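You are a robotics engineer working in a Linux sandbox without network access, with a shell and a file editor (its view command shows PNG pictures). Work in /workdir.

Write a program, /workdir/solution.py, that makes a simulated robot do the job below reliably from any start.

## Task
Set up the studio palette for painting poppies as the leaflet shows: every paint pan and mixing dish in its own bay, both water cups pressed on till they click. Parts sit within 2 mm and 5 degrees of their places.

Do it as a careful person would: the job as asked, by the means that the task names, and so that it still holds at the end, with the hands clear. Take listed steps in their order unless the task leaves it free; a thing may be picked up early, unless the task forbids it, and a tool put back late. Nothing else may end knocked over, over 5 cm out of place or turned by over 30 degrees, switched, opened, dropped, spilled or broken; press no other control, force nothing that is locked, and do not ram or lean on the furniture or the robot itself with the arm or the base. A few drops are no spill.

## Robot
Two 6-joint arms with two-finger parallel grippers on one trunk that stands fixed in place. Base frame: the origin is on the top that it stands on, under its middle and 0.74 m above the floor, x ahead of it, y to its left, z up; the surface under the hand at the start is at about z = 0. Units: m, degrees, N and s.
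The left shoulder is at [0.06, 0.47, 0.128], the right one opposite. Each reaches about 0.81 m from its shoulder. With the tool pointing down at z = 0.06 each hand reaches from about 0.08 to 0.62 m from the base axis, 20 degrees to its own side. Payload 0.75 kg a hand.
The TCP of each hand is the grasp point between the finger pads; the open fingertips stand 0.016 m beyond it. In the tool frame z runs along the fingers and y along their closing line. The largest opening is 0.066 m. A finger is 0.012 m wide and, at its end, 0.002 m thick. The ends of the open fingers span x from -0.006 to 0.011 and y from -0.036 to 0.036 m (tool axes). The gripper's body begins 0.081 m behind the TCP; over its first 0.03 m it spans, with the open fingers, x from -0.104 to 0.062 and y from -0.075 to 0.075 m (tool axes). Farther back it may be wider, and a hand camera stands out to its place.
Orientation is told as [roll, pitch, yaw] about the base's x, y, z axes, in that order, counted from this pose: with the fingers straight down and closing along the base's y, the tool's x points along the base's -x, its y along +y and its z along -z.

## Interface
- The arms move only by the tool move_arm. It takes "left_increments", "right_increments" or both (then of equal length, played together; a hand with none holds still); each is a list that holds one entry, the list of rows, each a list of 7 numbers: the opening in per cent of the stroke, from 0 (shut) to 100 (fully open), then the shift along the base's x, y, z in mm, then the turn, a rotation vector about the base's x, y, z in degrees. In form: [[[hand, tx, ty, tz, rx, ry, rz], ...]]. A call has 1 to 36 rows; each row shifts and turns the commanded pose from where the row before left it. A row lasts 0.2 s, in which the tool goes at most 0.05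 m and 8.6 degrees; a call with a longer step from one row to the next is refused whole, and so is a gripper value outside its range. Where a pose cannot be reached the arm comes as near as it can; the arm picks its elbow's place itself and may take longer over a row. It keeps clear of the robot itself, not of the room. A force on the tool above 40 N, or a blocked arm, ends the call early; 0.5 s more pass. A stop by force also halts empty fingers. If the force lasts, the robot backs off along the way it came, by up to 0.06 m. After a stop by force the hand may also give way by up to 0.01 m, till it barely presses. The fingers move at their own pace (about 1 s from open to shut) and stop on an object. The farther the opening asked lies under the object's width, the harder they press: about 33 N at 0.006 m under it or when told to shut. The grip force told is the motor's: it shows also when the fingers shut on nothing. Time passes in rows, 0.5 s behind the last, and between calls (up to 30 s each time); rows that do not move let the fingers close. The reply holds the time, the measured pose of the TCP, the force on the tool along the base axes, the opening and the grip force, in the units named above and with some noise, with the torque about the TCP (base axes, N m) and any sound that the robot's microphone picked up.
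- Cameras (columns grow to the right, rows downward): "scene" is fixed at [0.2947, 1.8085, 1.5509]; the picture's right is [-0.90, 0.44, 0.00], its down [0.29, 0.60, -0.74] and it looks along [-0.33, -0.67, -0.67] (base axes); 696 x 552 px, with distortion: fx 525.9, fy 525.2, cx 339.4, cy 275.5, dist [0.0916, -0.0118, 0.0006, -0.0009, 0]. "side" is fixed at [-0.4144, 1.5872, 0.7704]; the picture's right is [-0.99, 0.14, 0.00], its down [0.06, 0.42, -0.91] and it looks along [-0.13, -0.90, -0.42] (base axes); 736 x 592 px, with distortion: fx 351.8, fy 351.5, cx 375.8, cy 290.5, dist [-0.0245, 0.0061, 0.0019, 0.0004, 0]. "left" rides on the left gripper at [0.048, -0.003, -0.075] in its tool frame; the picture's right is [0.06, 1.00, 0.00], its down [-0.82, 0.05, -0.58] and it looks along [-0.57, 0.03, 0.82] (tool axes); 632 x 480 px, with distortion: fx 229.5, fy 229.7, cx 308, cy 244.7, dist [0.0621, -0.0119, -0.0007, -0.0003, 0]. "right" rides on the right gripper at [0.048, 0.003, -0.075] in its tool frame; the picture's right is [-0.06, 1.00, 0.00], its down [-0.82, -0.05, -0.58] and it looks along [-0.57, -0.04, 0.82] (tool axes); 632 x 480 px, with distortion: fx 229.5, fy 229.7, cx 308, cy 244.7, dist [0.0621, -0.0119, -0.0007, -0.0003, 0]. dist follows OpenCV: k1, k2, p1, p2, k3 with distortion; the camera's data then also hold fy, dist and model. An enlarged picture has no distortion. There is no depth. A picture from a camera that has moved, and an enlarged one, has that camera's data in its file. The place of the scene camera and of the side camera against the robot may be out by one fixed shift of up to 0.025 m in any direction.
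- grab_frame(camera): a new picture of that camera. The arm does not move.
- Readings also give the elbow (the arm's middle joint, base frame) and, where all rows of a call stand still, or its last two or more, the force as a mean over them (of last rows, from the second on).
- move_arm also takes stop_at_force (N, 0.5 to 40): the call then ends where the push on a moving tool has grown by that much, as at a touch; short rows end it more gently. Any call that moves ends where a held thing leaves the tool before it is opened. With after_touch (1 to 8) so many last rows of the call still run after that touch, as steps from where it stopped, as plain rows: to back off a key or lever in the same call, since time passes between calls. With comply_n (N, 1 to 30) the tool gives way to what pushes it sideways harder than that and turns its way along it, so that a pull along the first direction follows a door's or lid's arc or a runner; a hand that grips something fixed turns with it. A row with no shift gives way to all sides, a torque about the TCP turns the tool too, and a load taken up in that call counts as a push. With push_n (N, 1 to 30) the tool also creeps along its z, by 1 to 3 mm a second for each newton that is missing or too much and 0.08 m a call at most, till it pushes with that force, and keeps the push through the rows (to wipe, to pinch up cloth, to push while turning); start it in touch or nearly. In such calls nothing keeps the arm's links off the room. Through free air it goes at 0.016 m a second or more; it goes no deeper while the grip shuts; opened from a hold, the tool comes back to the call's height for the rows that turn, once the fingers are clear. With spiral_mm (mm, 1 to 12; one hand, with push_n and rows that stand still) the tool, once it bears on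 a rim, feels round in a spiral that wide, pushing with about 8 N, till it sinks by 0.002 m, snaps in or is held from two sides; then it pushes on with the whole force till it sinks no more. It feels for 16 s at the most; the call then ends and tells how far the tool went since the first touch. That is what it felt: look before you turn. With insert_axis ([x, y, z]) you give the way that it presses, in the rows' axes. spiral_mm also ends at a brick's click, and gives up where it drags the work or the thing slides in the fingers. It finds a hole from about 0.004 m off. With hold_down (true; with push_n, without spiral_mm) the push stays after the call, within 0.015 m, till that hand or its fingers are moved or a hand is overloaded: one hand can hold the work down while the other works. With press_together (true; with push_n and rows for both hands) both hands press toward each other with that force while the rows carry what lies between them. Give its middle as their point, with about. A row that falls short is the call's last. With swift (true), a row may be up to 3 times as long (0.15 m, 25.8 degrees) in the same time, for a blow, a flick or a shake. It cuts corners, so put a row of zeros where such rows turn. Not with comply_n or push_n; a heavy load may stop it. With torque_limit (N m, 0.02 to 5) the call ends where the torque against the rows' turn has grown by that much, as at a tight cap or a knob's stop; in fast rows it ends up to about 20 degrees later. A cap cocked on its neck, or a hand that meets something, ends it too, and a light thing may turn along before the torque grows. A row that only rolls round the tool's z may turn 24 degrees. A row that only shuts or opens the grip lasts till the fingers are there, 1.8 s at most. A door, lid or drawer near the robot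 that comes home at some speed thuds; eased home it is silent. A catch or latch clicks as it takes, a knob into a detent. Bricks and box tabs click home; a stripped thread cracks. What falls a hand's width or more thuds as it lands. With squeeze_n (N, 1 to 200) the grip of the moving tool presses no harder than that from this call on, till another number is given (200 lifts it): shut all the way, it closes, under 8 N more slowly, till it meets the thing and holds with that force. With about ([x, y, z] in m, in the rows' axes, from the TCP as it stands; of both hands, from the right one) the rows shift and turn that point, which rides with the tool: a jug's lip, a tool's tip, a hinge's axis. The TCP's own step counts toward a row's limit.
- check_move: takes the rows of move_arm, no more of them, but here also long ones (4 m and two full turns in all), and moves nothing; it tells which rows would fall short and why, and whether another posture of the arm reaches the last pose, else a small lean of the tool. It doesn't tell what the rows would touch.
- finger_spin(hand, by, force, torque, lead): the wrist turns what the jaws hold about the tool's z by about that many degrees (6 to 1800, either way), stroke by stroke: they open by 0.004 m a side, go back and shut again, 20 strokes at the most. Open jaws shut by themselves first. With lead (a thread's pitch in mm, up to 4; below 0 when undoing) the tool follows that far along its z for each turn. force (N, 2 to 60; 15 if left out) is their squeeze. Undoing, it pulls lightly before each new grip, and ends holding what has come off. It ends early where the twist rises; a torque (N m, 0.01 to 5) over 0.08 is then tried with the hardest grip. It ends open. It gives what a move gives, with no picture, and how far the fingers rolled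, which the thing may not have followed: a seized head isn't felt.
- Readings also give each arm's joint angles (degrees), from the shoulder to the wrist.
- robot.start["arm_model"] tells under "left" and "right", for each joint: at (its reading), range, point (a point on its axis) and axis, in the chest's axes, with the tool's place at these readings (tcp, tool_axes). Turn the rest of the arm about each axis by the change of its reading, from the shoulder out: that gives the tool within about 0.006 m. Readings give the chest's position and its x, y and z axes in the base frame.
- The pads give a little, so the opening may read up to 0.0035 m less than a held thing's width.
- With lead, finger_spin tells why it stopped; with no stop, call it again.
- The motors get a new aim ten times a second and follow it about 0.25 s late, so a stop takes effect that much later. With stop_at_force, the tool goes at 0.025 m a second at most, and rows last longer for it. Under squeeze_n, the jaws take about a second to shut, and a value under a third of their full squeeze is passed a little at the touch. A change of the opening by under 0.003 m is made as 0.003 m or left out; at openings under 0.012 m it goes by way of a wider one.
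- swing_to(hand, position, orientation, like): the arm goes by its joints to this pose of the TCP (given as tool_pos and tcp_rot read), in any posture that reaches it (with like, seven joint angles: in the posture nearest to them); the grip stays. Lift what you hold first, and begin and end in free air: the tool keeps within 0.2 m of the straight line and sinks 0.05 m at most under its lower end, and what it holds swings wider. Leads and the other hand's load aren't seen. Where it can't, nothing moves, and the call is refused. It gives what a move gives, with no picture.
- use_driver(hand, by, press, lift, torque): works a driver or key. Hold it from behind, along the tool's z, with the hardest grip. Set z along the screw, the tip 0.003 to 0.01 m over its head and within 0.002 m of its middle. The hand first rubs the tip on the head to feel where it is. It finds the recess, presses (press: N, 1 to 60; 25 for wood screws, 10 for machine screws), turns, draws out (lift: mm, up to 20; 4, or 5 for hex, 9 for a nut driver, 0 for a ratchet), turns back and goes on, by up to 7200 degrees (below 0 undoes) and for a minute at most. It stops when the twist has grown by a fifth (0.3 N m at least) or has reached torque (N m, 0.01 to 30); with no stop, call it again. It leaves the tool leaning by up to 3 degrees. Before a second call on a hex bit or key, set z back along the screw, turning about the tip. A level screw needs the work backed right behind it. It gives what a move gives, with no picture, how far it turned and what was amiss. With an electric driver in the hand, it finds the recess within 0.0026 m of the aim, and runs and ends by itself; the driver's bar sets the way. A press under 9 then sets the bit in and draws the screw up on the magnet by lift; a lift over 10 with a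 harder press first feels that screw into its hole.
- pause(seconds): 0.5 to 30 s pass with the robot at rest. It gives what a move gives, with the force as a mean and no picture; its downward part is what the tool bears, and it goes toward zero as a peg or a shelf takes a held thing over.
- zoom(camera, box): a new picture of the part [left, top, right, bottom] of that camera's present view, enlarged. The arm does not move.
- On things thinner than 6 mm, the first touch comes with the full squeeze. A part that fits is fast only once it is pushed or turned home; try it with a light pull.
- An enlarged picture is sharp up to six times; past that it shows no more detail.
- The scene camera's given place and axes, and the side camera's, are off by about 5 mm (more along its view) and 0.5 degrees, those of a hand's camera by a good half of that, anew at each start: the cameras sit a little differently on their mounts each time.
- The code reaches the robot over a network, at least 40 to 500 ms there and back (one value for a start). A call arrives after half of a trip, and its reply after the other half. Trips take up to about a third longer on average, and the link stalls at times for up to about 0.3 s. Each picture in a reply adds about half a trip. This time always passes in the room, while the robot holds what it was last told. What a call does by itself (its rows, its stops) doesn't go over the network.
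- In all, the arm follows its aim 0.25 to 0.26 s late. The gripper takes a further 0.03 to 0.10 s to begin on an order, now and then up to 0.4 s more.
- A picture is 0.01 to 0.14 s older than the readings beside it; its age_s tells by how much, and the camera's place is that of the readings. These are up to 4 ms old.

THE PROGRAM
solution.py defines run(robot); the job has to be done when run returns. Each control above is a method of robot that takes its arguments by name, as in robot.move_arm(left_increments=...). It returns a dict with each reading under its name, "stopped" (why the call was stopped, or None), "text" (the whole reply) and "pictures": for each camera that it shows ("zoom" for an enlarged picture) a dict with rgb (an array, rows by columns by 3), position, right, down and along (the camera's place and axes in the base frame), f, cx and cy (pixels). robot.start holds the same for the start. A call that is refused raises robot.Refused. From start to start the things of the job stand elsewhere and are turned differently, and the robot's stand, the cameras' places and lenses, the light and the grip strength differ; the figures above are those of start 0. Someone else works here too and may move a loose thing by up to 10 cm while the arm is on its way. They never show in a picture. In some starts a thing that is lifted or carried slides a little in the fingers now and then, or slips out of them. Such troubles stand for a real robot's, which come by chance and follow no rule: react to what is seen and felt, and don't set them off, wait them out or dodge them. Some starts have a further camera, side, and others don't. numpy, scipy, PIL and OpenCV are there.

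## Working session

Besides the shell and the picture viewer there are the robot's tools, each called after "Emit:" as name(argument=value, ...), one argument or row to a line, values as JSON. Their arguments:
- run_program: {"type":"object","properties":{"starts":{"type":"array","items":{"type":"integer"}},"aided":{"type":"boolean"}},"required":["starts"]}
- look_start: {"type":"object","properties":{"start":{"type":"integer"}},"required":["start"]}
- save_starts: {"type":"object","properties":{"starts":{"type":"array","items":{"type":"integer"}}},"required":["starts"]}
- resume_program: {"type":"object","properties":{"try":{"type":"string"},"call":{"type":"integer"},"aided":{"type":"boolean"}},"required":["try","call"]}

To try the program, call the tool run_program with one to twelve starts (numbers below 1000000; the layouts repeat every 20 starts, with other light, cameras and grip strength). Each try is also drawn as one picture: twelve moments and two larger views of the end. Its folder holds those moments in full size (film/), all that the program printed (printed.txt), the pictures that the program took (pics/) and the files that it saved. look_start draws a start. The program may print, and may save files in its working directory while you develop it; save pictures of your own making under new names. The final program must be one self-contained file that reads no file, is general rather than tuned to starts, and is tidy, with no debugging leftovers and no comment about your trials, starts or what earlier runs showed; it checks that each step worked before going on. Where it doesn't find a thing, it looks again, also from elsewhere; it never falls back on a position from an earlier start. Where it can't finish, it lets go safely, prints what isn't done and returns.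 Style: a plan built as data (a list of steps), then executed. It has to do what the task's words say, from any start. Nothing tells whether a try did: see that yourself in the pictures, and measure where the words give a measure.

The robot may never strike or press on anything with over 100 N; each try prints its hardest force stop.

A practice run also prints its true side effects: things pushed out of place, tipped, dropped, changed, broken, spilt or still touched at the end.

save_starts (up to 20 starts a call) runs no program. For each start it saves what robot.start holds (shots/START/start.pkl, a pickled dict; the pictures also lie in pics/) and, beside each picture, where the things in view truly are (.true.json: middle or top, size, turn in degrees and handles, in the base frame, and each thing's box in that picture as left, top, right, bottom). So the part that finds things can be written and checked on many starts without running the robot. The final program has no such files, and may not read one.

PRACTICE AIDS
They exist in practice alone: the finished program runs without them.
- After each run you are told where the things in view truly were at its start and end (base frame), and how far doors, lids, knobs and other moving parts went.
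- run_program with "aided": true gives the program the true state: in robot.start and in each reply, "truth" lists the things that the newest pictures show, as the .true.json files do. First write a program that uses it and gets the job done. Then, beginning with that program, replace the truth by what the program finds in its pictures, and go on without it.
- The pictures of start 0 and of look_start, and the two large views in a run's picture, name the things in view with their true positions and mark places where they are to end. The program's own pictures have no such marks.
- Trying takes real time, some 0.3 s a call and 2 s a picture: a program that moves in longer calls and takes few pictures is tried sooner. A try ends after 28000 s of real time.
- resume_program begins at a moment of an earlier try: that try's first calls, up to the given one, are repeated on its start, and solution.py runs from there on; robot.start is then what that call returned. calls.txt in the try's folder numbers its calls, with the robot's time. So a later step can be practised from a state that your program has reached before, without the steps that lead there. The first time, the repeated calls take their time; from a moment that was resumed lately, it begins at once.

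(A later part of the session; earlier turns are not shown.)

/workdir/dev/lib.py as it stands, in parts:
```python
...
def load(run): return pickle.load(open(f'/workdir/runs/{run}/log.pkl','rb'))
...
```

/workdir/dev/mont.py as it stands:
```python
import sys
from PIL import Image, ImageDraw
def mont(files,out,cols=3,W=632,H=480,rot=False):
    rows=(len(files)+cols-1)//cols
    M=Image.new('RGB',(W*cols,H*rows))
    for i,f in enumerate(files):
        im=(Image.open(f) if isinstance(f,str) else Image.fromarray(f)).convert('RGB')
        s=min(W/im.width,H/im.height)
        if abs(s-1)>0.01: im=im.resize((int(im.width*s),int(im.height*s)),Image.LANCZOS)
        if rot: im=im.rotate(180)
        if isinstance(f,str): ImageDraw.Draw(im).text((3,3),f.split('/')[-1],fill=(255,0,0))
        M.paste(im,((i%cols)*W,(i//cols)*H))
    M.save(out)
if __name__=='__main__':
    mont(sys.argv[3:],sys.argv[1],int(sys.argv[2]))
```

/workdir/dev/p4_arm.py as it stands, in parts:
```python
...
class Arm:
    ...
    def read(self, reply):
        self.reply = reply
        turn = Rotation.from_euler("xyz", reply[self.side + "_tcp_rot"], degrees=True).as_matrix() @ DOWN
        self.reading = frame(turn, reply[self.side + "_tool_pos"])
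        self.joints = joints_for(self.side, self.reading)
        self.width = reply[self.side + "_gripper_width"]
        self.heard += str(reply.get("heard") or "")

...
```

```bash
cd /workdir; python3 - <<'E'
exec(open('dev/lib.py').read())
from collections import Counter
for run in ('020_start37','020_start39','020_start24','020_start20'):
    L=load(run); c=Counter()
    for e in L:
        if 'r' in e:
            for k in e['r']:
                if not k.startswith(('left_','right_','chest','truth')) and k not in('t','stopped'):
                    c[k]+=1
                    if c[k]<4: print(run,e['n'],k,str(e['r'][k])[:200])
    print(run,c)
E
```

```text
020_start37 3 right joints allow a turn about the tool's z of [120.0, -220.0]
020_start37 4 taken 
020_start37 5 right joints allow a turn about the tool's z of [140.0, -210.0]
020_start37 6 taken 
020_start37 7 right joints allow a turn about the tool's z of [160.0, -180.0]
020_start37 8 taken 
020_start37 35 left joints allow a turn about the tool's z of [220.0, -120.0]
020_start37 37 left joints allow a turn about the tool's z of [210.0, -140.0]
020_start37 39 left joints allow a turn about the tool's z of [180.0, -160.0]
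020_start37 78 2.53 times; it has an f, cx and cy of its own 
020_start37 82 3.15 times; it has an f, cx and cy of its own 
020_start37 85 3.13 times; it has an f, cx and cy of its own 
020_start37 95 2.82 times; it has an f, cx and cy of its own 
020_start37 97 3.28 times; it has an f, cx and cy of its own 
020_start37 101 3.01 times; it has an f, cx and cy of its own 
020_start37 104 3.01 times; it has an f, cx and cy of its own 
020_start37 111 2.40 times; it has an f, cx and cy of its own 
020_start37 117 2.86 times; it has an f, cx and cy of its own 
020_start37 120 2.86 times; it has an f, cx and cy of its own 
020_start37 130 2.78 times; it has an f, cx and cy of its own 
020_start37 133 3.11 times; it has an f, cx and cy of its own 
020_start37 137 3.02 times; it has an f, cx and cy of its own 
020_start37 140 3.00 times; it has an f, cx and cy of its own 
020_start37 147 2.57 times; it has an f, cx and cy of its own 
020_start37 152 2.77 times; it has an f, cx and cy of its own 
020_start37 155 2.80 times; it has an f, cx and cy of its own 
020_start37 172 2.93 times; it has an f, cx and cy of its own 
020_start37 174 2.72 times; it has an f, cx and cy of its own 
020_start37 181 2.77 times; it has an f, cx and cy of its own 
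020_start37 184 2.80 times; it has an f, cx and cy of its own 
020_start37 194 3.07 times; it has an f, cx and cy of its own 
020_start37 196 2.70 times; it has an f, cx and cy of its own 
020_start37 201 2.78 times; it has an f, cx and cy of its own 
020_start37 204 2.75 times; it has an f, cx and cy of its own 
020_start37 215 3.00 times; it has an f, cx and cy of its own 
020_start37 217 2.71 times; it has an f, cx and cy of its own 
020_start37 221 2.76 times; it has an f, cx and cy of its own 
020_start37 224 2.72 times; it has an f, cx and cy of its own 
020_start37 234 2.97 times; it has an f, cx and cy of its own 
020_start37 237 2.32 times; it has an f, cx and cy of its own 
020_start37 239 right hand out of reach, approached as far as the arm can row 3 (row 3: the arm would meet the robot's body; short by 0.005 m and 0.0 degrees)
020_start37 256 2.42 times; it has an f, cx and cy of its own 
020_start37 265 right hand out of reach, approached as far as the arm can row 1 (row 1: the arm would meet the robot's body; short by 0.004 m and 1.0 degrees)
020_start37 281 2.47 times; it has an f, cx and cy of its own 
020_start37 306 2.49 times; it has an f, cx and cy of its own 
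020_start37 331 2.49 times; it has an f, cx and cy of its own 
020_start37 356 2.50 times; it has an f, cx and cy of its own 
020_start37 Counter({"right joints allow a turn about the tool's z of": 203, 'taken': 72, "left joints allow a turn about the tool's z of": 57, '3.01 times; it has an f, cx and cy of its own': 2, '2.86 times; it has an f, cx and cy of its own': 2, '2.78 times; it has an f, cx and cy of its own': 2, '3.00 times; it has an f, cx and cy of its own': 2, '2.77 times; it has an f, cx and cy of its own': 2, '2.80 times; it has an f, cx and cy of its own': 2, '2.72 times; it has an f, cx and cy of its own': 2, 'right hand out of reach, approached as far as the arm can': 2, '2.49 times; it has an f, cx and cy of its own': 2, '2.53 times; it has an f, cx and cy of its own': 1, '3.15 times; it has an f, cx and cy of its own': 1, '3.13 times; it has an f, cx and cy of its own': 1, '2.82 times; it has an f, cx and cy of its own': 1, '3.28 times; it has an f, cx and cy of its own': 1, '2.40 times; it has an f, cx and cy of its own': 1, '3.11 times; it has an f, cx and cy of its own': 1, '3.02 times; it has an f, cx and cy of its own': 1, '2.57 times; it has an f, cx and cy of its own': 1, '2.93 times; it has an f, cx and cy of its own': 1, '3.07 times; it has an f, cx and cy of its own': 1, '2.70 times; it has an f, cx and cy of its own': 1, '2.75 times; it has an f, cx and cy of its own': 1, '2.71 times; it has an f, cx and cy of its own': 1, '2.76 times; it has an f, cx and cy of its own': 1, '2.97 times; it has an f, cx and cy of its own': 1, '2.32 times; it has an f, cx and cy of its own': 1, '2.42 times; it has an f, cx and cy of its own': 1, '2.47 times; it has an f, cx and cy of its own': 1, '2.50 times; it has an f, cx and cy of its own': 1})
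020_start39 3 right joints allow a turn about the tool's z of [120.0, -220.0]
020_start39 4 taken 
020_start39 5 right joints allow a turn about the tool's z of [140.0, -210.0]
020_start39 6 taken 
020_start39 7 right joints allow a turn about the tool's z of [160.0, -180.0]
020_start39 8 taken 
020_start39 35 left joints allow a turn about the tool's z of [220.0, -120.0]
020_start39 37 left joints allow a turn about the tool's z of [210.0, -140.0]
020_start39 39 left joints allow a turn about the tool's z of [180.0, -160.0]
020_start39 81 2.83 times; it has an f, cx and cy of its own 
020_start39 85 2.90 times; it has an f, cx and cy of its own 
020_start39 88 2.94 times; it has an f, cx and cy of its own 
020_start39 97 3.13 times; it has an f, cx and cy of its own 
020_start39 99 2.80 times; it has an f, cx and cy of its own 
020_start39 105 2.92 times; it has an f, cx and cy of its own 
020_start39 108 2.99 times; it has an f, cx and cy of its own 
020_start39 134 3.05 times; it has an f, cx and cy of its own 
020_start39 160 2.95 times; it has an f, cx and cy of its own 
020_start39 167 2.92 times; it has an f, cx and cy of its own 
020_start39 174 2.86 times; it has an f, cx and cy of its own 
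020_start39 177 2.88 times; it has an f, cx and cy of its own 
020_start39 203 2.88 times; it has an f, cx and cy of its own 
020_start39 229 2.88 times; it has an f, cx and cy of its own 
020_start39 239 2.98 times; it has an f, cx and cy of its own 
020_start39 243 2.84 times; it has an f, cx and cy of its own 
020_start39 246 2.84 times; it has an f, cx and cy of its own 
020_start39 272 2.84 times; it has an f, cx and cy of its own 
020_start39 Counter({"right joints allow a turn about the tool's z of": 216, 'taken': 44, "left joints allow a turn about the tool's z of": 24, '2.84 times; it has an f, cx and cy of its own': 4, '2.88 times; it has an f, cx and cy of its own': 3, '2.92 times; it has an f, cx and cy of its own': 2, '2.83 times; it has an f, cx and cy of its own': 1, '2.90 times; it has an f, cx and cy of its own': 1, '2.94 times; it has an f, cx and cy of its own': 1, '3.13 times; it has an f, cx and cy of its own': 1, '2.80 times; it has an f, cx and cy of its own': 1, '2.99 times; it has an f, cx and cy of its own': 1, '3.05 times; it has an f, cx and cy of its own': 1, '2.95 times; it has an f, cx and cy of its own': 1, '2.86 times; it has an f, cx and cy of its own': 1, '2.98 times; it has an f, cx and cy of its own': 1})
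020_start24 3 right joints allow a turn about the tool's z of [120.0, -220.0]
020_start24 4 taken 
020_start24 5 right joints allow a turn about the tool's z of [140.0, -210.0]
020_start24 6 taken 
020_start24 7 right joints allow a turn about the tool's z of [160.0, -180.0]
020_start24 8 taken 
020_start24 35 left joints allow a turn about the tool's z of [220.0, -120.0]
020_start24 37 left joints allow a turn about the tool's z of [210.0, -140.0]
020_start24 39 left joints allow a turn about the tool's z of [180.0, -160.0]
020_start24 79 2.92 times; it has an f, cx and cy of its own 
020_start24 83 2.75 times; it has an f, cx and cy of its own 
020_start24 86 2.77 times; it has an f, cx and cy of its own 
020_start24 95 3.30 times; it has an f, cx and cy of its own 
020_start24 98 2.98 times; it has an f, cx and cy of its own 
020_start24 102 2.87 times; it has an f, cx and cy of its own 
020_start24 105 2.87 times; it has an f, cx and cy of its own 
020_start24 114 3.31 times; it has an f, cx and cy of its own 
020_start24 116 2.95 times; it has an f, cx and cy of its own 
020_start24 122 2.95 times; it has an f, cx and cy of its own 
020_start24 125 2.96 times; it has an f, cx and cy of its own 
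020_start24 135 3.40 times; it has an f, cx and cy of its own 
020_start24 138 2.41 times; it has an f, cx and cy of its own 
020_start24 142 2.92 times; it has an f, cx and cy of its own 
020_start24 145 2.97 times; it has an f, cx and cy of its own 
020_start24 154 2.69 times; it has an f, cx and cy of its own 
020_start24 157 2.99 times; it has an f, cx and cy of its own 
020_start24 161 2.88 times; it has an f, cx and cy of its own 
020_start24 164 2.89 times; it has an f, cx and cy of its own 
020_start24 175 3.34 times; it has an f, cx and cy of its own 
020_start24 178 2.88 times; it has an f, cx and cy of its own 
020_start24 182 2.81 times; it has an f, cx and cy of its own 
020_start24 185 2.82 times; it has an f, cx and cy of its own 
020_start24 194 3.29 times; it has an f, cx and cy of its own 
020_start24 196 2.91 times; it has an f, cx and cy of its own 
020_start24 200 2.80 times; it has an f, cx and cy of its own 
020_start24 203 2.80 times; it has an f, cx and cy of its own 
020_start24 212 3.27 times; it has an f, cx and cy of its own 
020_start24 215 2.99 times; it has an f, cx and cy of its own 
020_start24 219 2.87 times; it has an f, cx and cy of its own 
020_start24 229 2.94 times; it has an f, cx and cy of its own 
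020_start24 233 2.80 times; it has an f, cx and cy of its own 
020_start24 236 2.77 times; it has an f, cx and cy of its own 
020_start24 245 3.23 times; it has an f, cx and cy of its own 
020_start24 248 2.97 times; it has an f, cx and cy of its own 
020_start24 252 2.88 times; it has an f, cx and cy of its own 
020_start24 262 2.92 times; it has an f, cx and cy of its own 
020_start24 266 2.78 times; it has an f, cx and cy of its own 
020_start24 269 2.78 times; it has an f, cx and cy of its own 
020_start24 278 3.25 times; it has an f, cx and cy of its own 
020_start24 280 2.93 times; it has an f, cx and cy of its own 
020_start24 284 2.81 times; it has an f, cx and cy of its own 
020_start24 287 2.79 times; it has an f, cx and cy of its own 
020_start24 297 3.23 times; it has an f, cx and cy of its own 
020_start24 300 1.81 times; it has an f, cx and cy of its own 
020_start24 304 1.61 times; it has an f, cx and cy of its own 
020_start24 307 1.62 times; it has an f, cx and cy of its own 
020_start24 312 1.62 times; it has an f, cx and cy of its own 
020_start24 321 1.89 times; it has an f, cx and cy of its own 
020_start24 324 1.87 times; it has an f, cx and cy of its own 
020_start24 328 1.58 times; it has an f, cx and cy of its own 
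020_start24 331 1.59 times; it has an f, cx and cy of its own 
020_start24 342 2.01 times; it has an f, cx and cy of its own 
020_start24 345 2.74 times; it has an f, cx and cy of its own 
020_start24 349 2.74 times; it has an f, cx and cy of its own 
020_start24 352 2.73 times; it has an f, cx and cy of its own 
020_start24 365 3.09 times; it has an f, cx and cy of its own 
020_start24 367 2.89 times; it has an f, cx and cy of its own 
020_start24 375 stops so far 1, the hardest at 43 N
020_start24 375 stopped in row 4 (left hand) the force on the tool passed its limit at 43 N (the readings are from after the stop); the commanded pose is now the measured one
020_start24 376 stops so far 1, the hardest at 43 N
020_start24 377 stops so far 1, the hardest at 43 N
020_start24 392 stopped in row 4 (left hand) the force on the tool passed its limit at 40 N (the readings are from after the stop); the commanded pose is now the measured one
020_start24 409 stopped in row 4 (left hand) the force on the tool passed its limit at 40 N (the readings are from after the stop); the commanded pose is now the measured one
020_start24 413 2.99 times; it has an f, cx and cy of its own 
020_start24 431 2.95 times; it has an f, cx and cy of its own 
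020_start24 443 stopped in row 2 (left hand) the force on the tool passed its limit at 40 N (the readings are from after the stop); the commanded pose is now the measured one
020_start24 447 2.96 times; it has an f, cx and cy of its own 
020_start24 457 stopped in row 2 (left hand) the force on the tool passed its limit at 40 N (the readings are from after the stop); the commanded pose is now the measured one
020_start24 Counter({"left joints allow a turn about the tool's z of": 208, "right joints allow a turn about the tool's z of": 122, 'stops so far': 81, 'taken': 63, '2.92 times; it has an f, cx and cy of its own': 5, '2.87 times; it has an f, cx and cy of its own': 4, '2.88 times; it has an f, cx and cy of its own': 4, 'stopped in row 4 (left hand)': 4, '2.95 times; it has an f, cx and cy of its own': 3, '2.99 times; it has an f, cx and cy of its own': 3, '2.80 times; it has an f, cx and cy of its own': 3, '2.77 times; it has an f, cx and cy of its own': 2, '2.96 times; it has an f, cx and cy of its own': 2, '2.97 times; it has an f, cx and cy of its own': 2, '2.89 times; it has an f, cx and cy of its own': 2, '2.81 times; it has an f, cx and cy of its own': 2, '3.23 times; it has an f, cx and cy of its own': 2, '2.78 times; it has an f, cx and cy of its own': 2, '1.62 times; it has an f, cx and cy of its own': 2, '2.74 times; it has an f, cx and cy of its own': 2, 'stopped in row 2 (left hand)': 2, '2.75 times; it has an f, cx and cy of its own': 1, '3.30 times; it has an f, cx and cy of its own': 1, '2.98 times; it has an f, cx and cy of its own': 1, '3.31 times; it has an f, cx and cy of its own': 1, '3.40 times; it has an f, cx and cy of its own': 1, '2.41 times; it has an f, cx and cy of its own': 1, '2.69 times; it has an f, cx and cy of its own': 1, '3.34 times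; it has an f, cx and cy of its own': 1, '2.82 times; it has an f, cx and cy of its own': 1, '3.29 times; it has an f, cx and cy of its own': 1, '2.91 times; it has an f, cx and cy of its own': 1, '3.27 times; it has an f, cx and cy of its own': 1, '2.94 times; it has an f, cx and cy of its own': 1, '3.25 times; it has an f, cx and cy of its own': 1, '2.93 times; it has an f, cx and cy of its own': 1, '2.79 times; it has an f, cx and cy of its own': 1, '1.81 times; it has an f, cx and cy of its own': 1, '1.61 times; it has an f, cx and cy of its own': 1, '1.89 times; it has an f, cx and cy of its own': 1, '1.87 times; it has an f, cx and cy of its own': 1, '1.58 times; it has an f, cx and cy of its own': 1, '1.59 times; it has an f, cx and cy of its own': 1, '2.01 times; it has an f, cx and cy of its own': 1, '2.73 times; it has an f, cx and cy of its own': 1, '3.09 times; it has an f, cx and cy of its own': 1})
020_start20 3 right joints allow a turn about the tool's z of [120.0, -220.0]
020_start20 4 taken 
020_start20 5 right joints allow a turn about the tool's z of [140.0, -210.0]
020_start20 6 taken 
020_start20 7 right joints allow a turn about the tool's z of [160.0, -180.0]
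020_start20 8 taken 
020_start20 35 left joints allow a turn about the tool's z of [220.0, -120.0]
020_start20 37 left joints allow a turn about the tool's z of [210.0, -140.0]
020_start20 39 left joints allow a turn about the tool's z of [180.0, -160.0]
020_start20 79 2.62 times; it has an f, cx and cy of its own 
020_start20 83 3.04 times; it has an f, cx and cy of its own 
020_start20 86 3.10 times; it has an f, cx and cy of its own 
020_start20 95 2.87 times; it has an f, cx and cy of its own 
020_start20 98 3.05 times; it has an f, cx and cy of its own 
020_start20 102 3.00 times; it has an f, cx and cy of its own 
020_start20 105 2.99 times; it has an f, cx and cy of its own 
020_start20 114 3.46 times; it has an f, cx and cy of its own 
020_start20 116 3.07 times; it has an f, cx and cy of its own 
020_start20 120 2.99 times; it has an f, cx and cy of its own 
020_start20 123 2.98 times; it has an f, cx and cy of its own 
020_start20 133 3.35 times; it has an f, cx and cy of its own 
020_start20 136 3.05 times; it has an f, cx and cy of its own 
020_start20 141 2.96 times; it has an f, cx and cy of its own 
020_start20 144 2.96 times; it has an f, cx and cy of its own 
020_start20 151 3.09 times; it has an f, cx and cy of its own 
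020_start20 155 3.02 times; it has an f, cx and cy of its own 
020_start20 158 3.03 times; it has an f, cx and cy of its own 
020_start20 169 3.43 times; it has an f, cx and cy of its own 
020_start20 171 2.75 times; it has an f, cx and cy of its own 
020_start20 177 3.05 times; it has an f, cx and cy of its own 
020_start20 180 3.04 times; it has an f, cx and cy of its own 
020_start20 195 3.00 times; it has an f, cx and cy of its own 
020_start20 200 2.95 times; it has an f, cx and cy of its own 
020_start20 203 2.97 times; it has an f, cx and cy of its own 
020_start20 217 3.37 times; it has an f, cx and cy of its own 
020_start20 219 2.98 times; it has an f, cx and cy of its own 
020_start20 223 2.95 times; it has an f, cx and cy of its own 
020_start20 226 2.96 times; it has an f, cx and cy of its own 
020_start20 237 3.38 times; it has an f, cx and cy of its own 
020_start20 239 3.01 times; it has an f, cx and cy of its own 
020_start20 248 2.95 times; it has an f, cx and cy of its own 
020_start20 258 3.38 times; it has an f, cx and cy of its own 
020_start20 261 3.21 times; it has an f, cx and cy of its own 
020_start20 266 3.01 times; it has an f, cx and cy of its own 
020_start20 269 3.03 times; it has an f, cx and cy of its own 
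020_start20 281 3.59 times; it has an f, cx and cy of its own 
020_start20 284 2.86 times; it has an f, cx and cy of its own 
020_start20 289 2.98 times; it has an f, cx and cy of its own 
020_start20 292 3.00 times; it has an f, cx and cy of its own 
020_start20 303 3.23 times; it has an f, cx and cy of its own 
020_start20 306 1.98 times; it has an f, cx and cy of its own 
020_start20 310 1.67 times; it has an f, cx and cy of its own 
020_start20 313 1.67 times; it has an f, cx and cy of its own 
020_start20 322 2.07 times; it has an f, cx and cy of its own 
020_start20 325 1.77 times; it has an f, cx and cy of its own 
020_start20 329 1.68 times; it has an f, cx and cy of its own 
020_start20 332 1.68 times; it has an f, cx and cy of its own 
020_start20 341 1.85 times; it has an f, cx and cy of its own 
020_start20 348 2.70 times; it has an f, cx and cy of its own 
020_start20 351 2.74 times; it has an f, cx and cy of its own 
020_start20 357 heard snap
020_start20 362 3.36 times; it has an f, cx and cy of its own 
020_start20 365 2.66 times; it has an f, cx and cy of its own 
020_start20 378 2.68 times; it has an f, cx and cy of its own 
020_start20 382 2.85 times; it has an f, cx and cy of its own 
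020_start20 385 2.89 times; it has an f, cx and cy of its own 
020_start20 392 heard snap
020_start20 397 2.99 times; it has an f, cx and cy of its own 
020_start20 Counter({"right joints allow a turn about the tool's z of": 142, "left joints allow a turn about the tool's z of": 126, 'taken': 68, '3.05 times; it has an f, cx and cy of its own': 5, '2.96 times; it has an f, cx and cy of its own': 4, '3.00 times; it has an f, cx and cy of its own': 3, '2.99 times; it has an f, cx and cy of its own': 3, '2.98 times; it has an f, cx and cy of its own': 3, '2.95 times; it has an f, cx and cy of its own': 3, '3.04 times; it has an f, cx and cy of its own': 2, '3.03 times; it has an f, cx and cy of its own': 2, '3.38 times; it has an f, cx and cy of its own': 2, '3.01 times; it has an f, cx and cy of its own': 2, '1.67 times; it has an f, cx and cy of its own': 2, '1.68 times; it has an f, cx and cy of its own': 2, 'heard': 2, '2.62 times; it has an f, cx and cy of its own': 1, '3.10 times; it has an f, cx and cy of its own': 1, '2.87 times; it has an f, cx and cy of its own': 1, '3.46 times; it has an f, cx and cy of its own': 1, '3.07 times; it has an f, cx and cy of its own': 1, '3.35 times; it has an f, cx and cy of its own': 1, '3.09 times; it has an f, cx and cy of its own': 1, '3.02 times; it has an f, cx and cy of its own': 1, '3.43 times; it has an f, cx and cy of its own': 1, '2.75 times; it has an f, cx and cy of its own': 1, '2.97 times; it has an f, cx and cy of its own': 1, '3.37 times; it has an f, cx and cy of its own': 1, '3.21 times; it has an f, cx and cy of its own': 1, '3.59 times; it has an f, cx and cy of its own': 1, '2.86 times; it has an f, cx and cy of its own': 1, '3.23 times; it has an f, cx and cy of its own': 1, '1.98 times; it has an f, cx and cy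 of its own': 1, '2.07 times; it has an f, cx and cy of its own': 1, '1.77 times; it has an f, cx and cy of its own': 1, '1.85 times; it has an f, cx and cy of its own': 1, '2.70 times; it has an f, cx and cy of its own': 1, '2.74 times; it has an f, cx and cy of its own': 1, '3.36 times; it has an f, cx and cy of its own': 1, '2.66 times; it has an f, cx and cy of its own': 1, '2.68 times; it has an f, cx and cy of its own': 1, '2.85 times; it has an f, cx and cy of its own': 1, '2.89 times; it has an f, cx and cy of its own': 1})
```

```bash
cd /workdir; wc -l dev/p*.py dev/hooks.py; cat dev/build.sh; cat dev/p1_geom.py; cat dev/p2_vision.py
```

```text
  128 dev/p1_geom.py
  230 dev/p2_vision.py
  171 dev/p3_things.py
  211 dev/p4_arm.py
  199 dev/p5_chart.py
  215 dev/p6_plan.py
  421 dev/p7_job.py
   31 dev/p8_run.py
   85 dev/hooks.py
 1691 total
#!/bin/sh
cd /workdir; cat dev/p[0-9]_*.py "$@" > solution.py; python3 -m py_compile solution.py; python3 -m pyflakes solution.py 2>/dev/null | head
import contextlib
import copy
import functools
import itertools
import math

import cv2
import numpy as np
from scipy import ndimage
from scipy.optimize import least_squares, linear_sum_assignment
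from scipy.spatial.transform import Rotation

MM = 0.001
DEG = math.pi / 180


# ---------------------------------------------------------------- poses and kinematics

def frame(turn=np.eye(3), place=(0, 0, 0)):
    pose = np.eye(4)
    pose[:3, :3], pose[:3, 3] = turn, place
    return pose


def shift(x=0.0, y=0.0, z=0.0):
    return frame(place=(x, y, z))


def rx(angle):
    c, s = math.cos(angle), math.sin(angle)
    return np.array([[1, 0, 0], [0, c, -s], [0, s, c]])


def ry(angle):
    c, s = math.cos(angle), math.sin(angle)
    return np.array([[c, 0, s], [0, 1, 0], [-s, 0, c]])


def rz(angle):
    c, s = math.cos(angle), math.sin(angle)
    return np.array([[c, -s, 0], [s, c, 0], [0, 0, 1]])


def level(x, y, yaw, z=0.0):
    return frame(rz(yaw), (x, y, z))


def inverse(pose):
    return frame(pose[:3, :3].T, -pose[:3, :3].T @ pose[:3, 3])


def apply(pose, points):
    return np.asarray(points) @ pose[:3, :3].T + pose[:3, 3]


def from_vector(vector):
    return frame(Rotation.from_rotvec(vector[3:]).as_matrix(), vector[:3])


def to_vector(pose):
    return np.r_[pose[:3, 3], Rotation.from_matrix(pose[:3, :3]).as_rotvec()]


def yaw_of(pose):
    return math.atan2(pose[1, 0], pose[0, 0])


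def lean_of(pose):
    return math.acos(min(1.0, pose[2, 2]))


def wrap(angle, period=2 * math.pi):
    return (angle + period / 2) % period - period / 2


def apart(a, b):
    """Distance of two poses across the table."""
    return math.hypot(a[0, 3] - b[0, 3], a[1, 3] - b[1, 3])


def between(a, b, step, turn):
    """Poses along the straight way from a (left out) to b."""
    way = b[:3, 3] - a[:3, 3]
    spin = Rotation.from_matrix(b[:3, :3] @ a[:3, :3].T).as_rotvec()
    count = max(1, math.ceil(np.linalg.norm(way) / step), math.ceil(np.linalg.norm(spin) / turn))
    return [frame(Rotation.from_rotvec(spin * k / count).as_matrix() @ a[:3, :3], a[:3, 3] + way * k / count)
            for k in range(1, count + 1)]


DOWN = np.diag([-1.0, 1.0, -1.0])


def facing(yaw, tilt=0.0, roll=0.0):
    """Tool axes with the camera looking along yaw, and the fingertips swung that way by tilt."""
    return rz(yaw) @ ry(-tilt) @ rx(roll) @ DOWN


SHOULDER = {"left": np.array([0.06, 0.47, 0.128]), "right": np.array([0.06, -0.47, 0.128])}
UPPER_ARM, FOREARM, WRIST_TO_TCP = np.array([0.05955, 0.0, 0.3]), 0.3, 0.1997


def skeleton(side, q):
    """Elbow, wrist and tool pose at the joint angles q."""
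    upper = rz(q[0]) @ ry(q[1])
    elbow = SHOULDER[side] + upper @ UPPER_ARM
    fore = upper @ ry(q[2])
    wrist = elbow + FOREARM * fore[:, 2]
    hand = fore @ rz(q[3]) @ ry(q[4]) @ rz(q[5])
    return elbow, wrist, frame(hand, wrist + WRIST_TO_TCP * hand[:, 2])


def tool_at(side, q):
    return skeleton(side, q)[2]


def joints_for(side, pose):
    """Joint angles, elbow up, for a tool pose; the arm is taken as stretched where the pose is too far."""
    wrist = pose[:3, 3] - WRIST_TO_TCP * pose[:3, 2] - SHOULDER[side]
    out = math.hypot(wrist[0], wrist[1])
    upper, span = math.hypot(UPPER_ARM[0], UPPER_ARM[2]), math.hypot(out, wrist[2])
    line, kink = math.atan2(out, wrist[2]), math.atan2(UPPER_ARM[0], UPPER_ARM[2])
    first = line - math.acos(min(1.0, (upper ** 2 + span ** 2 - FOREARM ** 2) / (2 * upper * span)))
    second = line + math.acos(max(-1.0, min(1.0, (FOREARM ** 2 + span ** 2 - upper ** 2) / (2 * FOREARM * span))))
    waist = math.atan2(wrist[1], wrist[0])
    hand = (rz(waist) @ ry(second)).T @ pose[:3, :3]
    return np.array([waist, first - kink, second - first + kink, math.atan2(hand[1, 2], hand[0, 2]),
                     math.acos(max(-1.0, min(1.0, hand[2, 2]))), math.atan2(hand[2, 1], -hand[2, 0])])


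# ---------------------------------------------------------------- pictures

FAINT, FEWEST = 0.012, 12
NUDGES = [from_vector(1e-5 * axis) for axis in np.eye(6)]


class View:
    """One picture of a hand camera, with the best estimate of where the camera was."""

    def __init__(self, picture, masked=True):
        self.rgb = picture["rgb"]
        self.height, self.width = self.rgb.shape[:2]
        self.focal = np.array([picture["f"], picture.get("fy", picture["f"])])
        self.centre = np.array([picture["cx"], picture["cy"]])
        self.dist = np.array(picture.get("dist", np.zeros(5)), float)
        u, _, v = np.linalg.svd(np.array([picture["right"], picture["down"], picture["along"]]).T)
        self.told = frame(u @ v, picture["position"])
        self.pose = self.told
        self.tool = self.joints = self.tint = None
        self.light = np.log(self.rgb.mean(2, dtype=np.float32) + 8)
        self.clear = ~robot_in(self.rgb) if masked else np.ones(self.light.shape, bool)

    @property
    def colour(self):
        return np.log(self.rgb.astype(np.float32) + 8)

    def pixels(self, points):
        return self.project(apply(inverse(self.pose), points))

    def project(self, local):
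        depth = np.maximum(local[..., 2], 1e-3)
        x, y = np.clip(local[..., 0] / depth, -2, 2), np.clip(local[..., 1] / depth, -2, 2)
        k1, k2, p1, p2 = self.dist[:4]
        r2 = x * x + y * y
        bend = 1 + k1 * np.minimum(r2, 4) + k2 * np.minimum(r2, 4) ** 2
        bent = np.stack([x * bend + 2 * p1 * x * y + p2 * (r2 + 2 * x * x),
                         y * bend + p1 * (r2 + 2 * y * y) + 2 * p2 * x * y], -1)
        return np.where(local[..., 2:] > 1e-3, bent * self.focal + self.centre, -1e4)

    def shows(self, pixels, border=4):
        """Which of these pixels lie in the picture and are not hidden by the robot."""
        seen = ((pixels[..., 0] >= border) & (pixels[..., 0] < self.width - border - 1)
                & (pixels[..., 1] >= border) & (pixels[..., 1] < self.height - border - 1))
        seen[seen] = self.clear[pixels[seen][:, 1].astype(int), pixels[seen][:, 0].astype(int)]
        return seen

    def without(self, solids):
        """The same view, with what lies behind the solids with these corners taken as hidden."""
        view, mask = copy.copy(self), np.zeros(self.clear.shape, np.uint8)
        for corners in solids:
            if apply(inverse(self.pose), corners)[:, 2].min() > 0.005:
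                cv2.fillConvexPoly(mask, cv2.convexHull(self.pixels(corners).round().astype(np.int32)), 1)
        view.clear = self.clear & (cv2.dilate(mask, np.ones((7, 7), np.uint8)) == 0)
        return view

    def scale_at(self, point):
        """Pixels to the metre at that point."""
        return self.focal[0] / max(0.02, apply(inverse(self.pose), point)[2])

    def flatten(self, image, plane, half, step):
        """The image as seen from straight above the plane (rows along its y), and where it is valid."""
        xs, ys = (np.arange(-round(h / step), round(h / step) + 1) * step for h in half)
        grid = np.stack([*np.meshgrid(xs, ys), np.zeros((len(ys), len(xs)))], -1)
        pixels = self.pixels(apply(plane, grid)).astype(np.float32)
        blur = 0.4 * step * self.scale_at(plane[:3, 3])
        if blur > 0.5:
            image = cv2.GaussianBlur(image, (0, 0), min(blur, 8))
        return sample(image, pixels), self.shows(pixels, 1)


def robot_in(rgb):
    """The black areas that reach in from the picture's border."""
    soft = cv2.GaussianBlur(rgb.astype(np.float32), (0, 0), 1.5)
    black = (soft.max(2) < 0.36 * np.percentile(soft.max(2), 90)) & (np.ptp(soft, axis=2) < 0.45 * soft.max(2))
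    rest = ndimage.binary_fill_holes(~ndimage.binary_opening(black, np.ones((5, 5))))
    return cv2.dilate((~rest).astype(np.uint8), np.ones((9, 9), np.uint8)) > 0


def hue(colour):
    """The part of a logarithmic colour that shadows leave alone."""
    return colour - colour.mean(-1, keepdims=True)


def sample(image, pixels):
    pixels = pixels.astype(np.float32)
    return cv2.remap(image, pixels[..., 0], pixels[..., 1], cv2.INTER_LINEAR, borderMode=cv2.BORDER_REPLICATE)


class Outline:
    """Points on level edges of a thing, each with the direction in which the picture gets brighter.

    Points marked as ridges lie on thin bright lines instead.
    """

    def __init__(self, points, normals, ridges=False):
        self.points, self.normals = np.array(points, float), np.array(normals, float)
        self.ridges = np.broadcast_to(ridges, len(self.points))

    def __add__(self, other):
        return Outline(np.r_[self.points, other.points], np.r_[self.normals, other.normals],
                       np.r_[self.ridges, other.ridges])

    def only(self, keep):
        return Outline(self.points[keep], self.normals[keep], self.ridges[keep])

    def moved(self, pose):
        return Outline(apply(pose, self.points), self.normals @ pose[:3, :3].T, self.ridges)

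    def cells(self, step):
        return math.ceil(np.linalg.norm(self.points[:, :2], axis=1).max() / step) + 1


def rectangle(size, z, step, trim, centre=(0.0, 0.0), outward=1, ridge=False):
    points, normals = [], []
    for axis, sign in itertools.product((0, 1), (1, -1)):
        reach = size[1 - axis] / 2 - trim
        for along in np.linspace(-reach, reach, int(2 * reach / step) + 1):
            point, normal = np.array([*centre, z]), np.zeros(3)
            point[axis] += sign * size[axis] / 2
            point[1 - axis] += along
            normal[axis] = sign * outward
            points.append(point)
            normals.append(normal)
    return Outline(points, normals, ridge)


def circle(radius, z, count, centre=(0.0, 0.0), outward=1):
    angles = np.arange(count) * 2 * math.pi / count
    normals = np.stack([np.cos(angles), np.sin(angles), np.zeros(count)], 1)
    return Outline(normals * radius + [*centre, z], normals * outward)


def edge_offsets(image, pixels, across, reach, ridges, width):
    """Along each direction, the offset and strength of the best rise, or of the best ridge of that width."""
    spare = math.ceil(reach + 3 + 2 * width * ridges.any())
    offsets = np.arange(-spare, spare + 0.1, 0.5)
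    lines = pixels[:, None] + offsets[None, :, None] * across[:, None]
    along = np.stack([-across[:, 1], across[:, 0]], 1)[:, None]
    profile = sum(sample(image, lines + k * along) for k in (-2, -1, 0, 1, 2)) / 5
    response, sigma = 2 * ndimage.gaussian_filter1d(profile, 1.8, axis=1, order=1), max(2.0, width)
    response[ridges] = -ndimage.gaussian_filter1d(profile[ridges], sigma, axis=1, order=2, truncate=5) * sigma ** 2
    inside = np.abs(offsets) <= reach + 0.5
    response, offsets = response[:, inside], offsets[inside]
    best = np.argmax(response * np.exp(-0.5 * (offsets / reach) ** 2), 1).clip(1, len(offsets) - 2)
    before, peak, after = (response[np.arange(len(best)), best + k] for k in (-1, 0, 1))
    return offsets[best] + np.clip(0.25 * (before - after) / np.minimum(before - 2 * peak + after, -1e-9), -0.5, 0.5), peak


class Fit:
    """A pose found in a picture: how many outline points were in view and which share of them it met."""

    def __init__(self, pose, count=0, share=0.0):
        self.pose, self.count, self.share = pose, count, share


class Edges:
    """The edges that an image shows within reach of an outline at that pose."""

    def __init__(self, view, image, outline, pose, reach):
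        self.view, self.camera, scale = view, inverse(view.pose), view.scale_at(pose[:3, 3])
        reach = max(1.5, reach * scale)
        pixels, ahead, aside = (view.project(apply(self.camera @ pose, outline.points + extra))
                                for extra in (0, 1e-4 * outline.normals, 1e-4 * np.cross([0, 0, 1], outline.normals)))
        seen = view.shows(pixels)
        self.points = outline.points[seen]
        if len(self.points) < FEWEST:
            return
        pixels, ahead, aside = pixels[seen], ahead[seen] - pixels[seen], aside[seen] - pixels[seen]
        across = np.stack([aside[:, 1], -aside[:, 0]], 1) / (np.linalg.norm(aside, axis=1, keepdims=True) + 1e-12)
        self.across = across * np.sign((across * ahead).sum(1))[:, None]
        offsets, strength = edge_offsets(image, pixels, self.across, reach, outline.ridges[seen], 1.5 * MM * scale)
        self.pixels, self.strong = pixels + offsets[:, None] * self.across, strength > FAINT
        self.noise, self.near = max(0.4, 0.12 * MM * scale, reach / 4), max(0.8, 0.35 * MM * scale)

    def misses(self, pose):
        return ((self.view.project(apply(self.camera @ pose, self.points)) - self.pixels) * self.across).sum(1)

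    def pull(self, pose):
        """The normal equations for a small change of the pose."""
        miss = self.misses(pose)
        slope = np.stack([(self.misses(pose @ nudge) - miss) / 1e-5 for nudge in NUDGES])
        weight = self.strong / (self.noise ** 2 + miss ** 2) * min(1.0, 60 / len(miss))
        return (slope * weight) @ np.c_[slope.T, miss]


def track(sights, pose, slack, reaches):
    """Pull an outline onto the edges in (view, image, outline) sights; slack limits each of the six coordinates."""
    expected, stiffness = pose, np.diag(np.array(slack, float) ** -2)
    for reach in reaches:
        found = [edges for edges in (Edges(*sight, pose, reach) for sight in sights) if len(edges.points) >= FEWEST]
        if not found:
            return Fit(pose)
        for _ in range(3):
            pull = sum(edges.pull(pose) for edges in found)
            stray = stiffness @ to_vector(inverse(expected) @ pose)
            pose = pose @ from_vector(-np.linalg.solve(pull[:, :6] + stiffness, pull[:, 6] + stray))
    met = np.concatenate([(np.abs(edges.misses(pose)) < edges.near) & edges.strong for edges in found])
    return Fit(pose, len(met), met.mean())


def slopes(flat, valid, soft):
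    """Directions of the edges in a flattened image; strong edges count no more than clear ones."""
    flat = cv2.GaussianBlur(flat, (0, 0), 0.8)
    slope = np.stack([cv2.Sobel(flat, cv2.CV_32F, 1, 0), cv2.Sobel(flat, cv2.CV_32F, 0, 1)], -1) / 8
    return slope / (np.linalg.norm(slope, axis=2, keepdims=True) + soft) * valid[..., None]


def matches(flat, valid, outline, step, turns, keep):
    """Where in a flattened image the outline meets most edges: (share met, level pose about the image's middle)."""
    field, cells = slopes(flat, valid, 0.03).astype(np.float32), outline.cells(step)
    best, turn = -1, 0
    for angle in turns:
        stamp = np.zeros((2 * cells + 1, 2 * cells + 1, 2), np.float32)
        spots = np.round(outline.points @ rz(angle).T / step).astype(int) + cells
        np.add.at(stamp, (spots[:, 1], spots[:, 0]), (outline.normals @ rz(angle).T)[:, :2])
        score = cv2.matchTemplate(field, stamp, cv2.TM_CCORR) / len(spots)
        best, turn = np.maximum(best, score), np.where(score > best, angle, turn)
    peaks = np.argwhere(best == ndimage.maximum_filter(best, 7))
    return [(best[row, column], level((column - best.shape[1] // 2) * step, (row - best.shape[0] // 2) * step,
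                                      turn[row, column]))
            for row, column in peaks[np.argsort(-best[tuple(peaks.T)])[:keep]]]


def search(view, image, outline, around, half, step, turns, keep):
    """The poses within half of around, turned by one of turns, at which the outline best meets the picture."""
    plane = around @ shift(z=outline.points[:, 2].mean())
    flat, valid = view.flatten(image, plane, [h + outline.cells(step) * step for h in half], step)
    return [around @ pose for _, pose in matches(flat, valid, outline, step, turns, keep)]
```

```bash
cd /workdir; cat dev/p3_things.py
```

```text
# ---------------------------------------------------------------- the palette and its parts

PALETTE_SIZE, PALETTE_TOP, BAY_FLOOR = (0.246, 0.176), 0.013, 0.007
PEG_RADIUS, PEG_TOP = 0.006, 0.020
LOOSE = [0.05, 0.05, 0.05, 0.2, 0.2, 0.2]
LYING = [0.02, 0.02, 0.5 * MM, 0.15 * DEG, 0.15 * DEG, 0.2]


def paleness(view):
    return np.exp(-np.ptp(cv2.GaussianBlur(view.colour, (0, 0), 0.6) - view.tint, axis=2)).astype(np.float32)


class Part:
    """A loose part. Its origin is the middle of its underside; place is where that goes on the palette."""

    floor, tip, play, squeeze = BAY_FLOOR, 8.5 * MM, 1.8 * MM, 25

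    def __init__(self, name, place, colour):
        self.name, self.place, self.colour = name, place, np.array(colour)
        self.pose, self.on_palette = None, self.seat(np.eye(4))
        self.sure = self.seated = self.clicked = False
        self.radius = np.linalg.norm(self.footprint()[0])

    def seat(self, palette):
        return palette @ shift(*self.place, self.floor)

    def top(self, pose):
        return apply(pose, [0, 0, self.size[2]])

    def alike(self, pose):
        """The poses in which it looks the same."""
        return [pose @ level(0, 0, turn * DEG) for turn in range(0, 360, self.period)]

    def images(self, view):
        return [view.light]

    def socket(self):
        """The edges of its empty place on the palette."""
        return rectangle(np.add(self.size[:2], MM), PALETTE_TOP, 3 * MM, 1.5 * MM, self.place)

    def footprint(self):
        return np.array([[1, 1, 0], [1, -1, 0], [-1, -1, 0], [-1, 1, 0]]) * self.size / 2

    def corners(self, pose):
        return apply(pose, np.r_[self.footprint(), self.footprint() + [0, 0, self.size[2]]])

    def fit(self, views, guesses, slack, reaches):
        """The best fit of its outlines from these first guesses."""
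        layers = [self.images(view) for view in views]

        def sights(guess):
            return [(view, *pair) for view, images in zip(views, layers)
                    for pair in zip(images, self.outlines(apply(inverse(guess), view.pose[:3, 3])))]

        return max((track(sights(guess), guess, slack, reaches) for guess in guesses), key=lambda fit: fit.share)

    def spot(self, view, near, slack):
        guesses = search(view, self.images(view)[0], self.rim, near, (0.014, 0.014), 0.7 * MM, self.askew, 3)
        return self.fit([view], [near, *guesses], slack, [1.5 * MM, MM, 0.5 * MM])

    def find(self, view, near):
        """Where it lies on the same plane as near, if that is within a finger's width of it."""
        fit = self.spot(view, near, LYING)
        found, eye = inverse(near) @ fit.pose, apply(inverse(near), view.pose[:3, 3])
        top = eye + (self.top(found) - eye) * (eye[2] - self.size[2]) / (eye[2] - self.top(found)[2])
        return Fit(near @ level(top[0], top[1], yaw_of(found)), fit.count, fit.share)


class Pan(Part):
    size, turns, period, dip = (0.026, 0.036, 0.016), (0, 90), 180, 2.8 * MM
    rim, askew = rectangle((0.0228, 0.0328), 0.0161, MM, 2.5 * MM), np.arange(-15, 16, 3) * DEG

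    def images(self, view):
        return [view.light if np.linalg.norm(hue(self.colour)) < 0.1 else paleness(view)]

    def outlines(self, eye):
        """The paint lies a little lower than the rim, which hides its near edges."""
        edges = self.rim.only(slice(None))
        edges.points[((eye - edges.points) * edges.normals).sum(1) < 0, 2] -= 0.6 * MM
        return [edges]


class Dish(Part):
    size, turns, period, dip = (0.082, 0.056, 0.016), (0, 180), 360, 4.2 * MM
    rim = (rectangle((0.077, 0.051), 0.0155, 1.5 * MM, 5 * MM)
           + rectangle((0.081, 0.055), 0.0155, 1.5 * MM, 6 * MM, outward=-1))
    askew = np.arange(-9, 10, 1.5) * DEG

    def __init__(self, name, place, colour, dividers=()):
        super().__init__(name, place, colour)
        self.walls = [-0.036, *dividers, 0.036]

    def outlines(self, eye):
        """The rim, and as much of the bright floor as the walls leave in sight."""
        floor = rectangle((0.0704, 0.0443), 0.0043, 1.5 * MM, 2 * MM, outward=-1)
        over = floor.points + (eye - floor.points) * 0.012 / (eye[2] - 0.0043)
        seen = (np.digitize(over[:, 0], self.walls) == np.digitize(floor.points[:, 0], self.walls))
        return [rectangle((0.079, 0.053), 0.0154, 1.5 * MM, 5 * MM, ridge=True)
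                + floor.only(seen & (np.abs(over[:, 1]) < 0.023))]


class Cup(Part):
    size, turns, period = (0.042, 0.042, 0.038), (0,), 15
    floor, tip, play, squeeze = PALETTE_TOP, 16 * MM, 2.5 * MM, 32
    rim, askew = circle(0.0184, 0.0372, 90), [0.0]

    def images(self, view):
        return [view.colour[..., 2].copy(), view.colour[..., 0].copy()]

    def outlines(self, eye):
        """The mouth shows in the blue; the far side of the rim and the near side of the wall show in the red."""
        rim, wall = circle(0.021, 0.0372, 90), circle(0.0208, 0.0065, 90)
        toward = rim.normals @ eye
        return [self.rim, rim.only(toward < -0.35 * math.hypot(eye[0], eye[1])) + wall.only(toward > 0.027)]

    def find(self, view, near):
        """Where it stands, and how high, which the size of its mouth tells."""
        return self.spot(view, near, [0.02, 0.02, 2 * MM, 1e-4, 1e-4, 1e-4])

    def socket(self):
        return circle(PEG_RADIUS, PEG_TOP, 24, self.place)

    def footprint(self):
        return circle(self.size[0] / 2, 0, 16).points


def palette_outline(parts):
    outline = rectangle(PALETTE_SIZE, PALETTE_TOP, 3 * MM, 12 * MM, outward=-1)
    return sum((part.socket() for part in parts if not part.seated), outline)


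def paint_outlines(view, parts, palette):
    """The edges of the paint in the seated pans, in the palette's frame."""
    return [part.outlines(apply(inverse(palette @ part.on_palette), view.pose[:3, 3]))[0].only(slice(0, None, 3))
            .moved(part.on_palette) for part in parts if part.seated and isinstance(part, Pan)]


def palette_sights(view, parts, palette):
    """What shows where the palette is: its own edges, where no part hides them, and the paint in its pans."""
    solids = [part.corners(part.seat(palette) if part.seated else part.pose) for part in parts if part.seated or part.sure]
    sights, paints = [(view.without(solids), view.light, palette_outline(parts))], paint_outlines(view, parts, palette)
    return sights + [(view, paleness(view), sum(paints[1:], paints[0]))] if paints else sights


def find_palette(view, parts, around, half, turns):
    """The palette as the camera sees it, without trusting the camera's pose."""
    outline = sum(paint_outlines(view, parts, around), palette_outline(parts))
    fits = [track([(view, view.light, outline)], guess, LOOSE, [6 * MM, 5 * MM, 4 * MM, 3 * MM, 2 * MM, MM])
            for guess in search(view, view.light, outline, around, half, 3 * MM, turns, 12)]
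    return max(fits, key=lambda fit: fit.count * (fit.share - 0.5))


def leaflet_parts():
    """The parts in the leaflet's order; colours are logarithms of red, green and blue against the table's."""
    plain = [[0.10, -0.03, -0.07], [0.10, 0.01, -0.11], [0.07, 0.03, -0.10]]
    divided = [[-0.05, -0.01, 0.06], [0.07, 0.03, -0.10], [0.02, -0.02, 0.00]]
    return [Pan("scarlet pan", (-0.099, 0.062), (0.22, -0.95, -1.09)),
            Pan("rose pan", (-0.063, 0.062), (0.24, -0.53, -0.15)),
            Pan("sienna pan", (-0.027, 0.062), (-0.38, -0.90, -1.26)),
            Pan("orange pan", (0.009, 0.062), (0.29, -0.35, -1.45)),
            Pan("lemon pan", (0.045, 0.062), (0.28, 0.14, -2.04)),
            Pan("grey pan", (-0.099, -0.062), (-0.60, -0.62, -0.61)),
            Pan("ultramarine pan", (-0.063, -0.062), (-1.09, -0.88, -0.06)),
            Pan("turquoise pan", (-0.027, -0.062), (-1.18, -0.09, -0.06)),
            Pan("sap green pan", (0.009, -0.062), (-0.81, -0.28, -1.09)),
            Pan("violet pan", (0.045, -0.062), (-0.48, -1.01, -0.20)),
            Dish("plain dish", (-0.0715, 0.0), plain),
            Dish("divided dish", (0.0175, 0.0), divided, dividers=(-0.0125, 0.0125)),
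            Cup("first water cup", (0.095, 0.04), (-1.18, -0.93, -0.71)),
            Cup("second water cup", (0.095, -0.04), (-1.18, -0.93, -0.71))]
```

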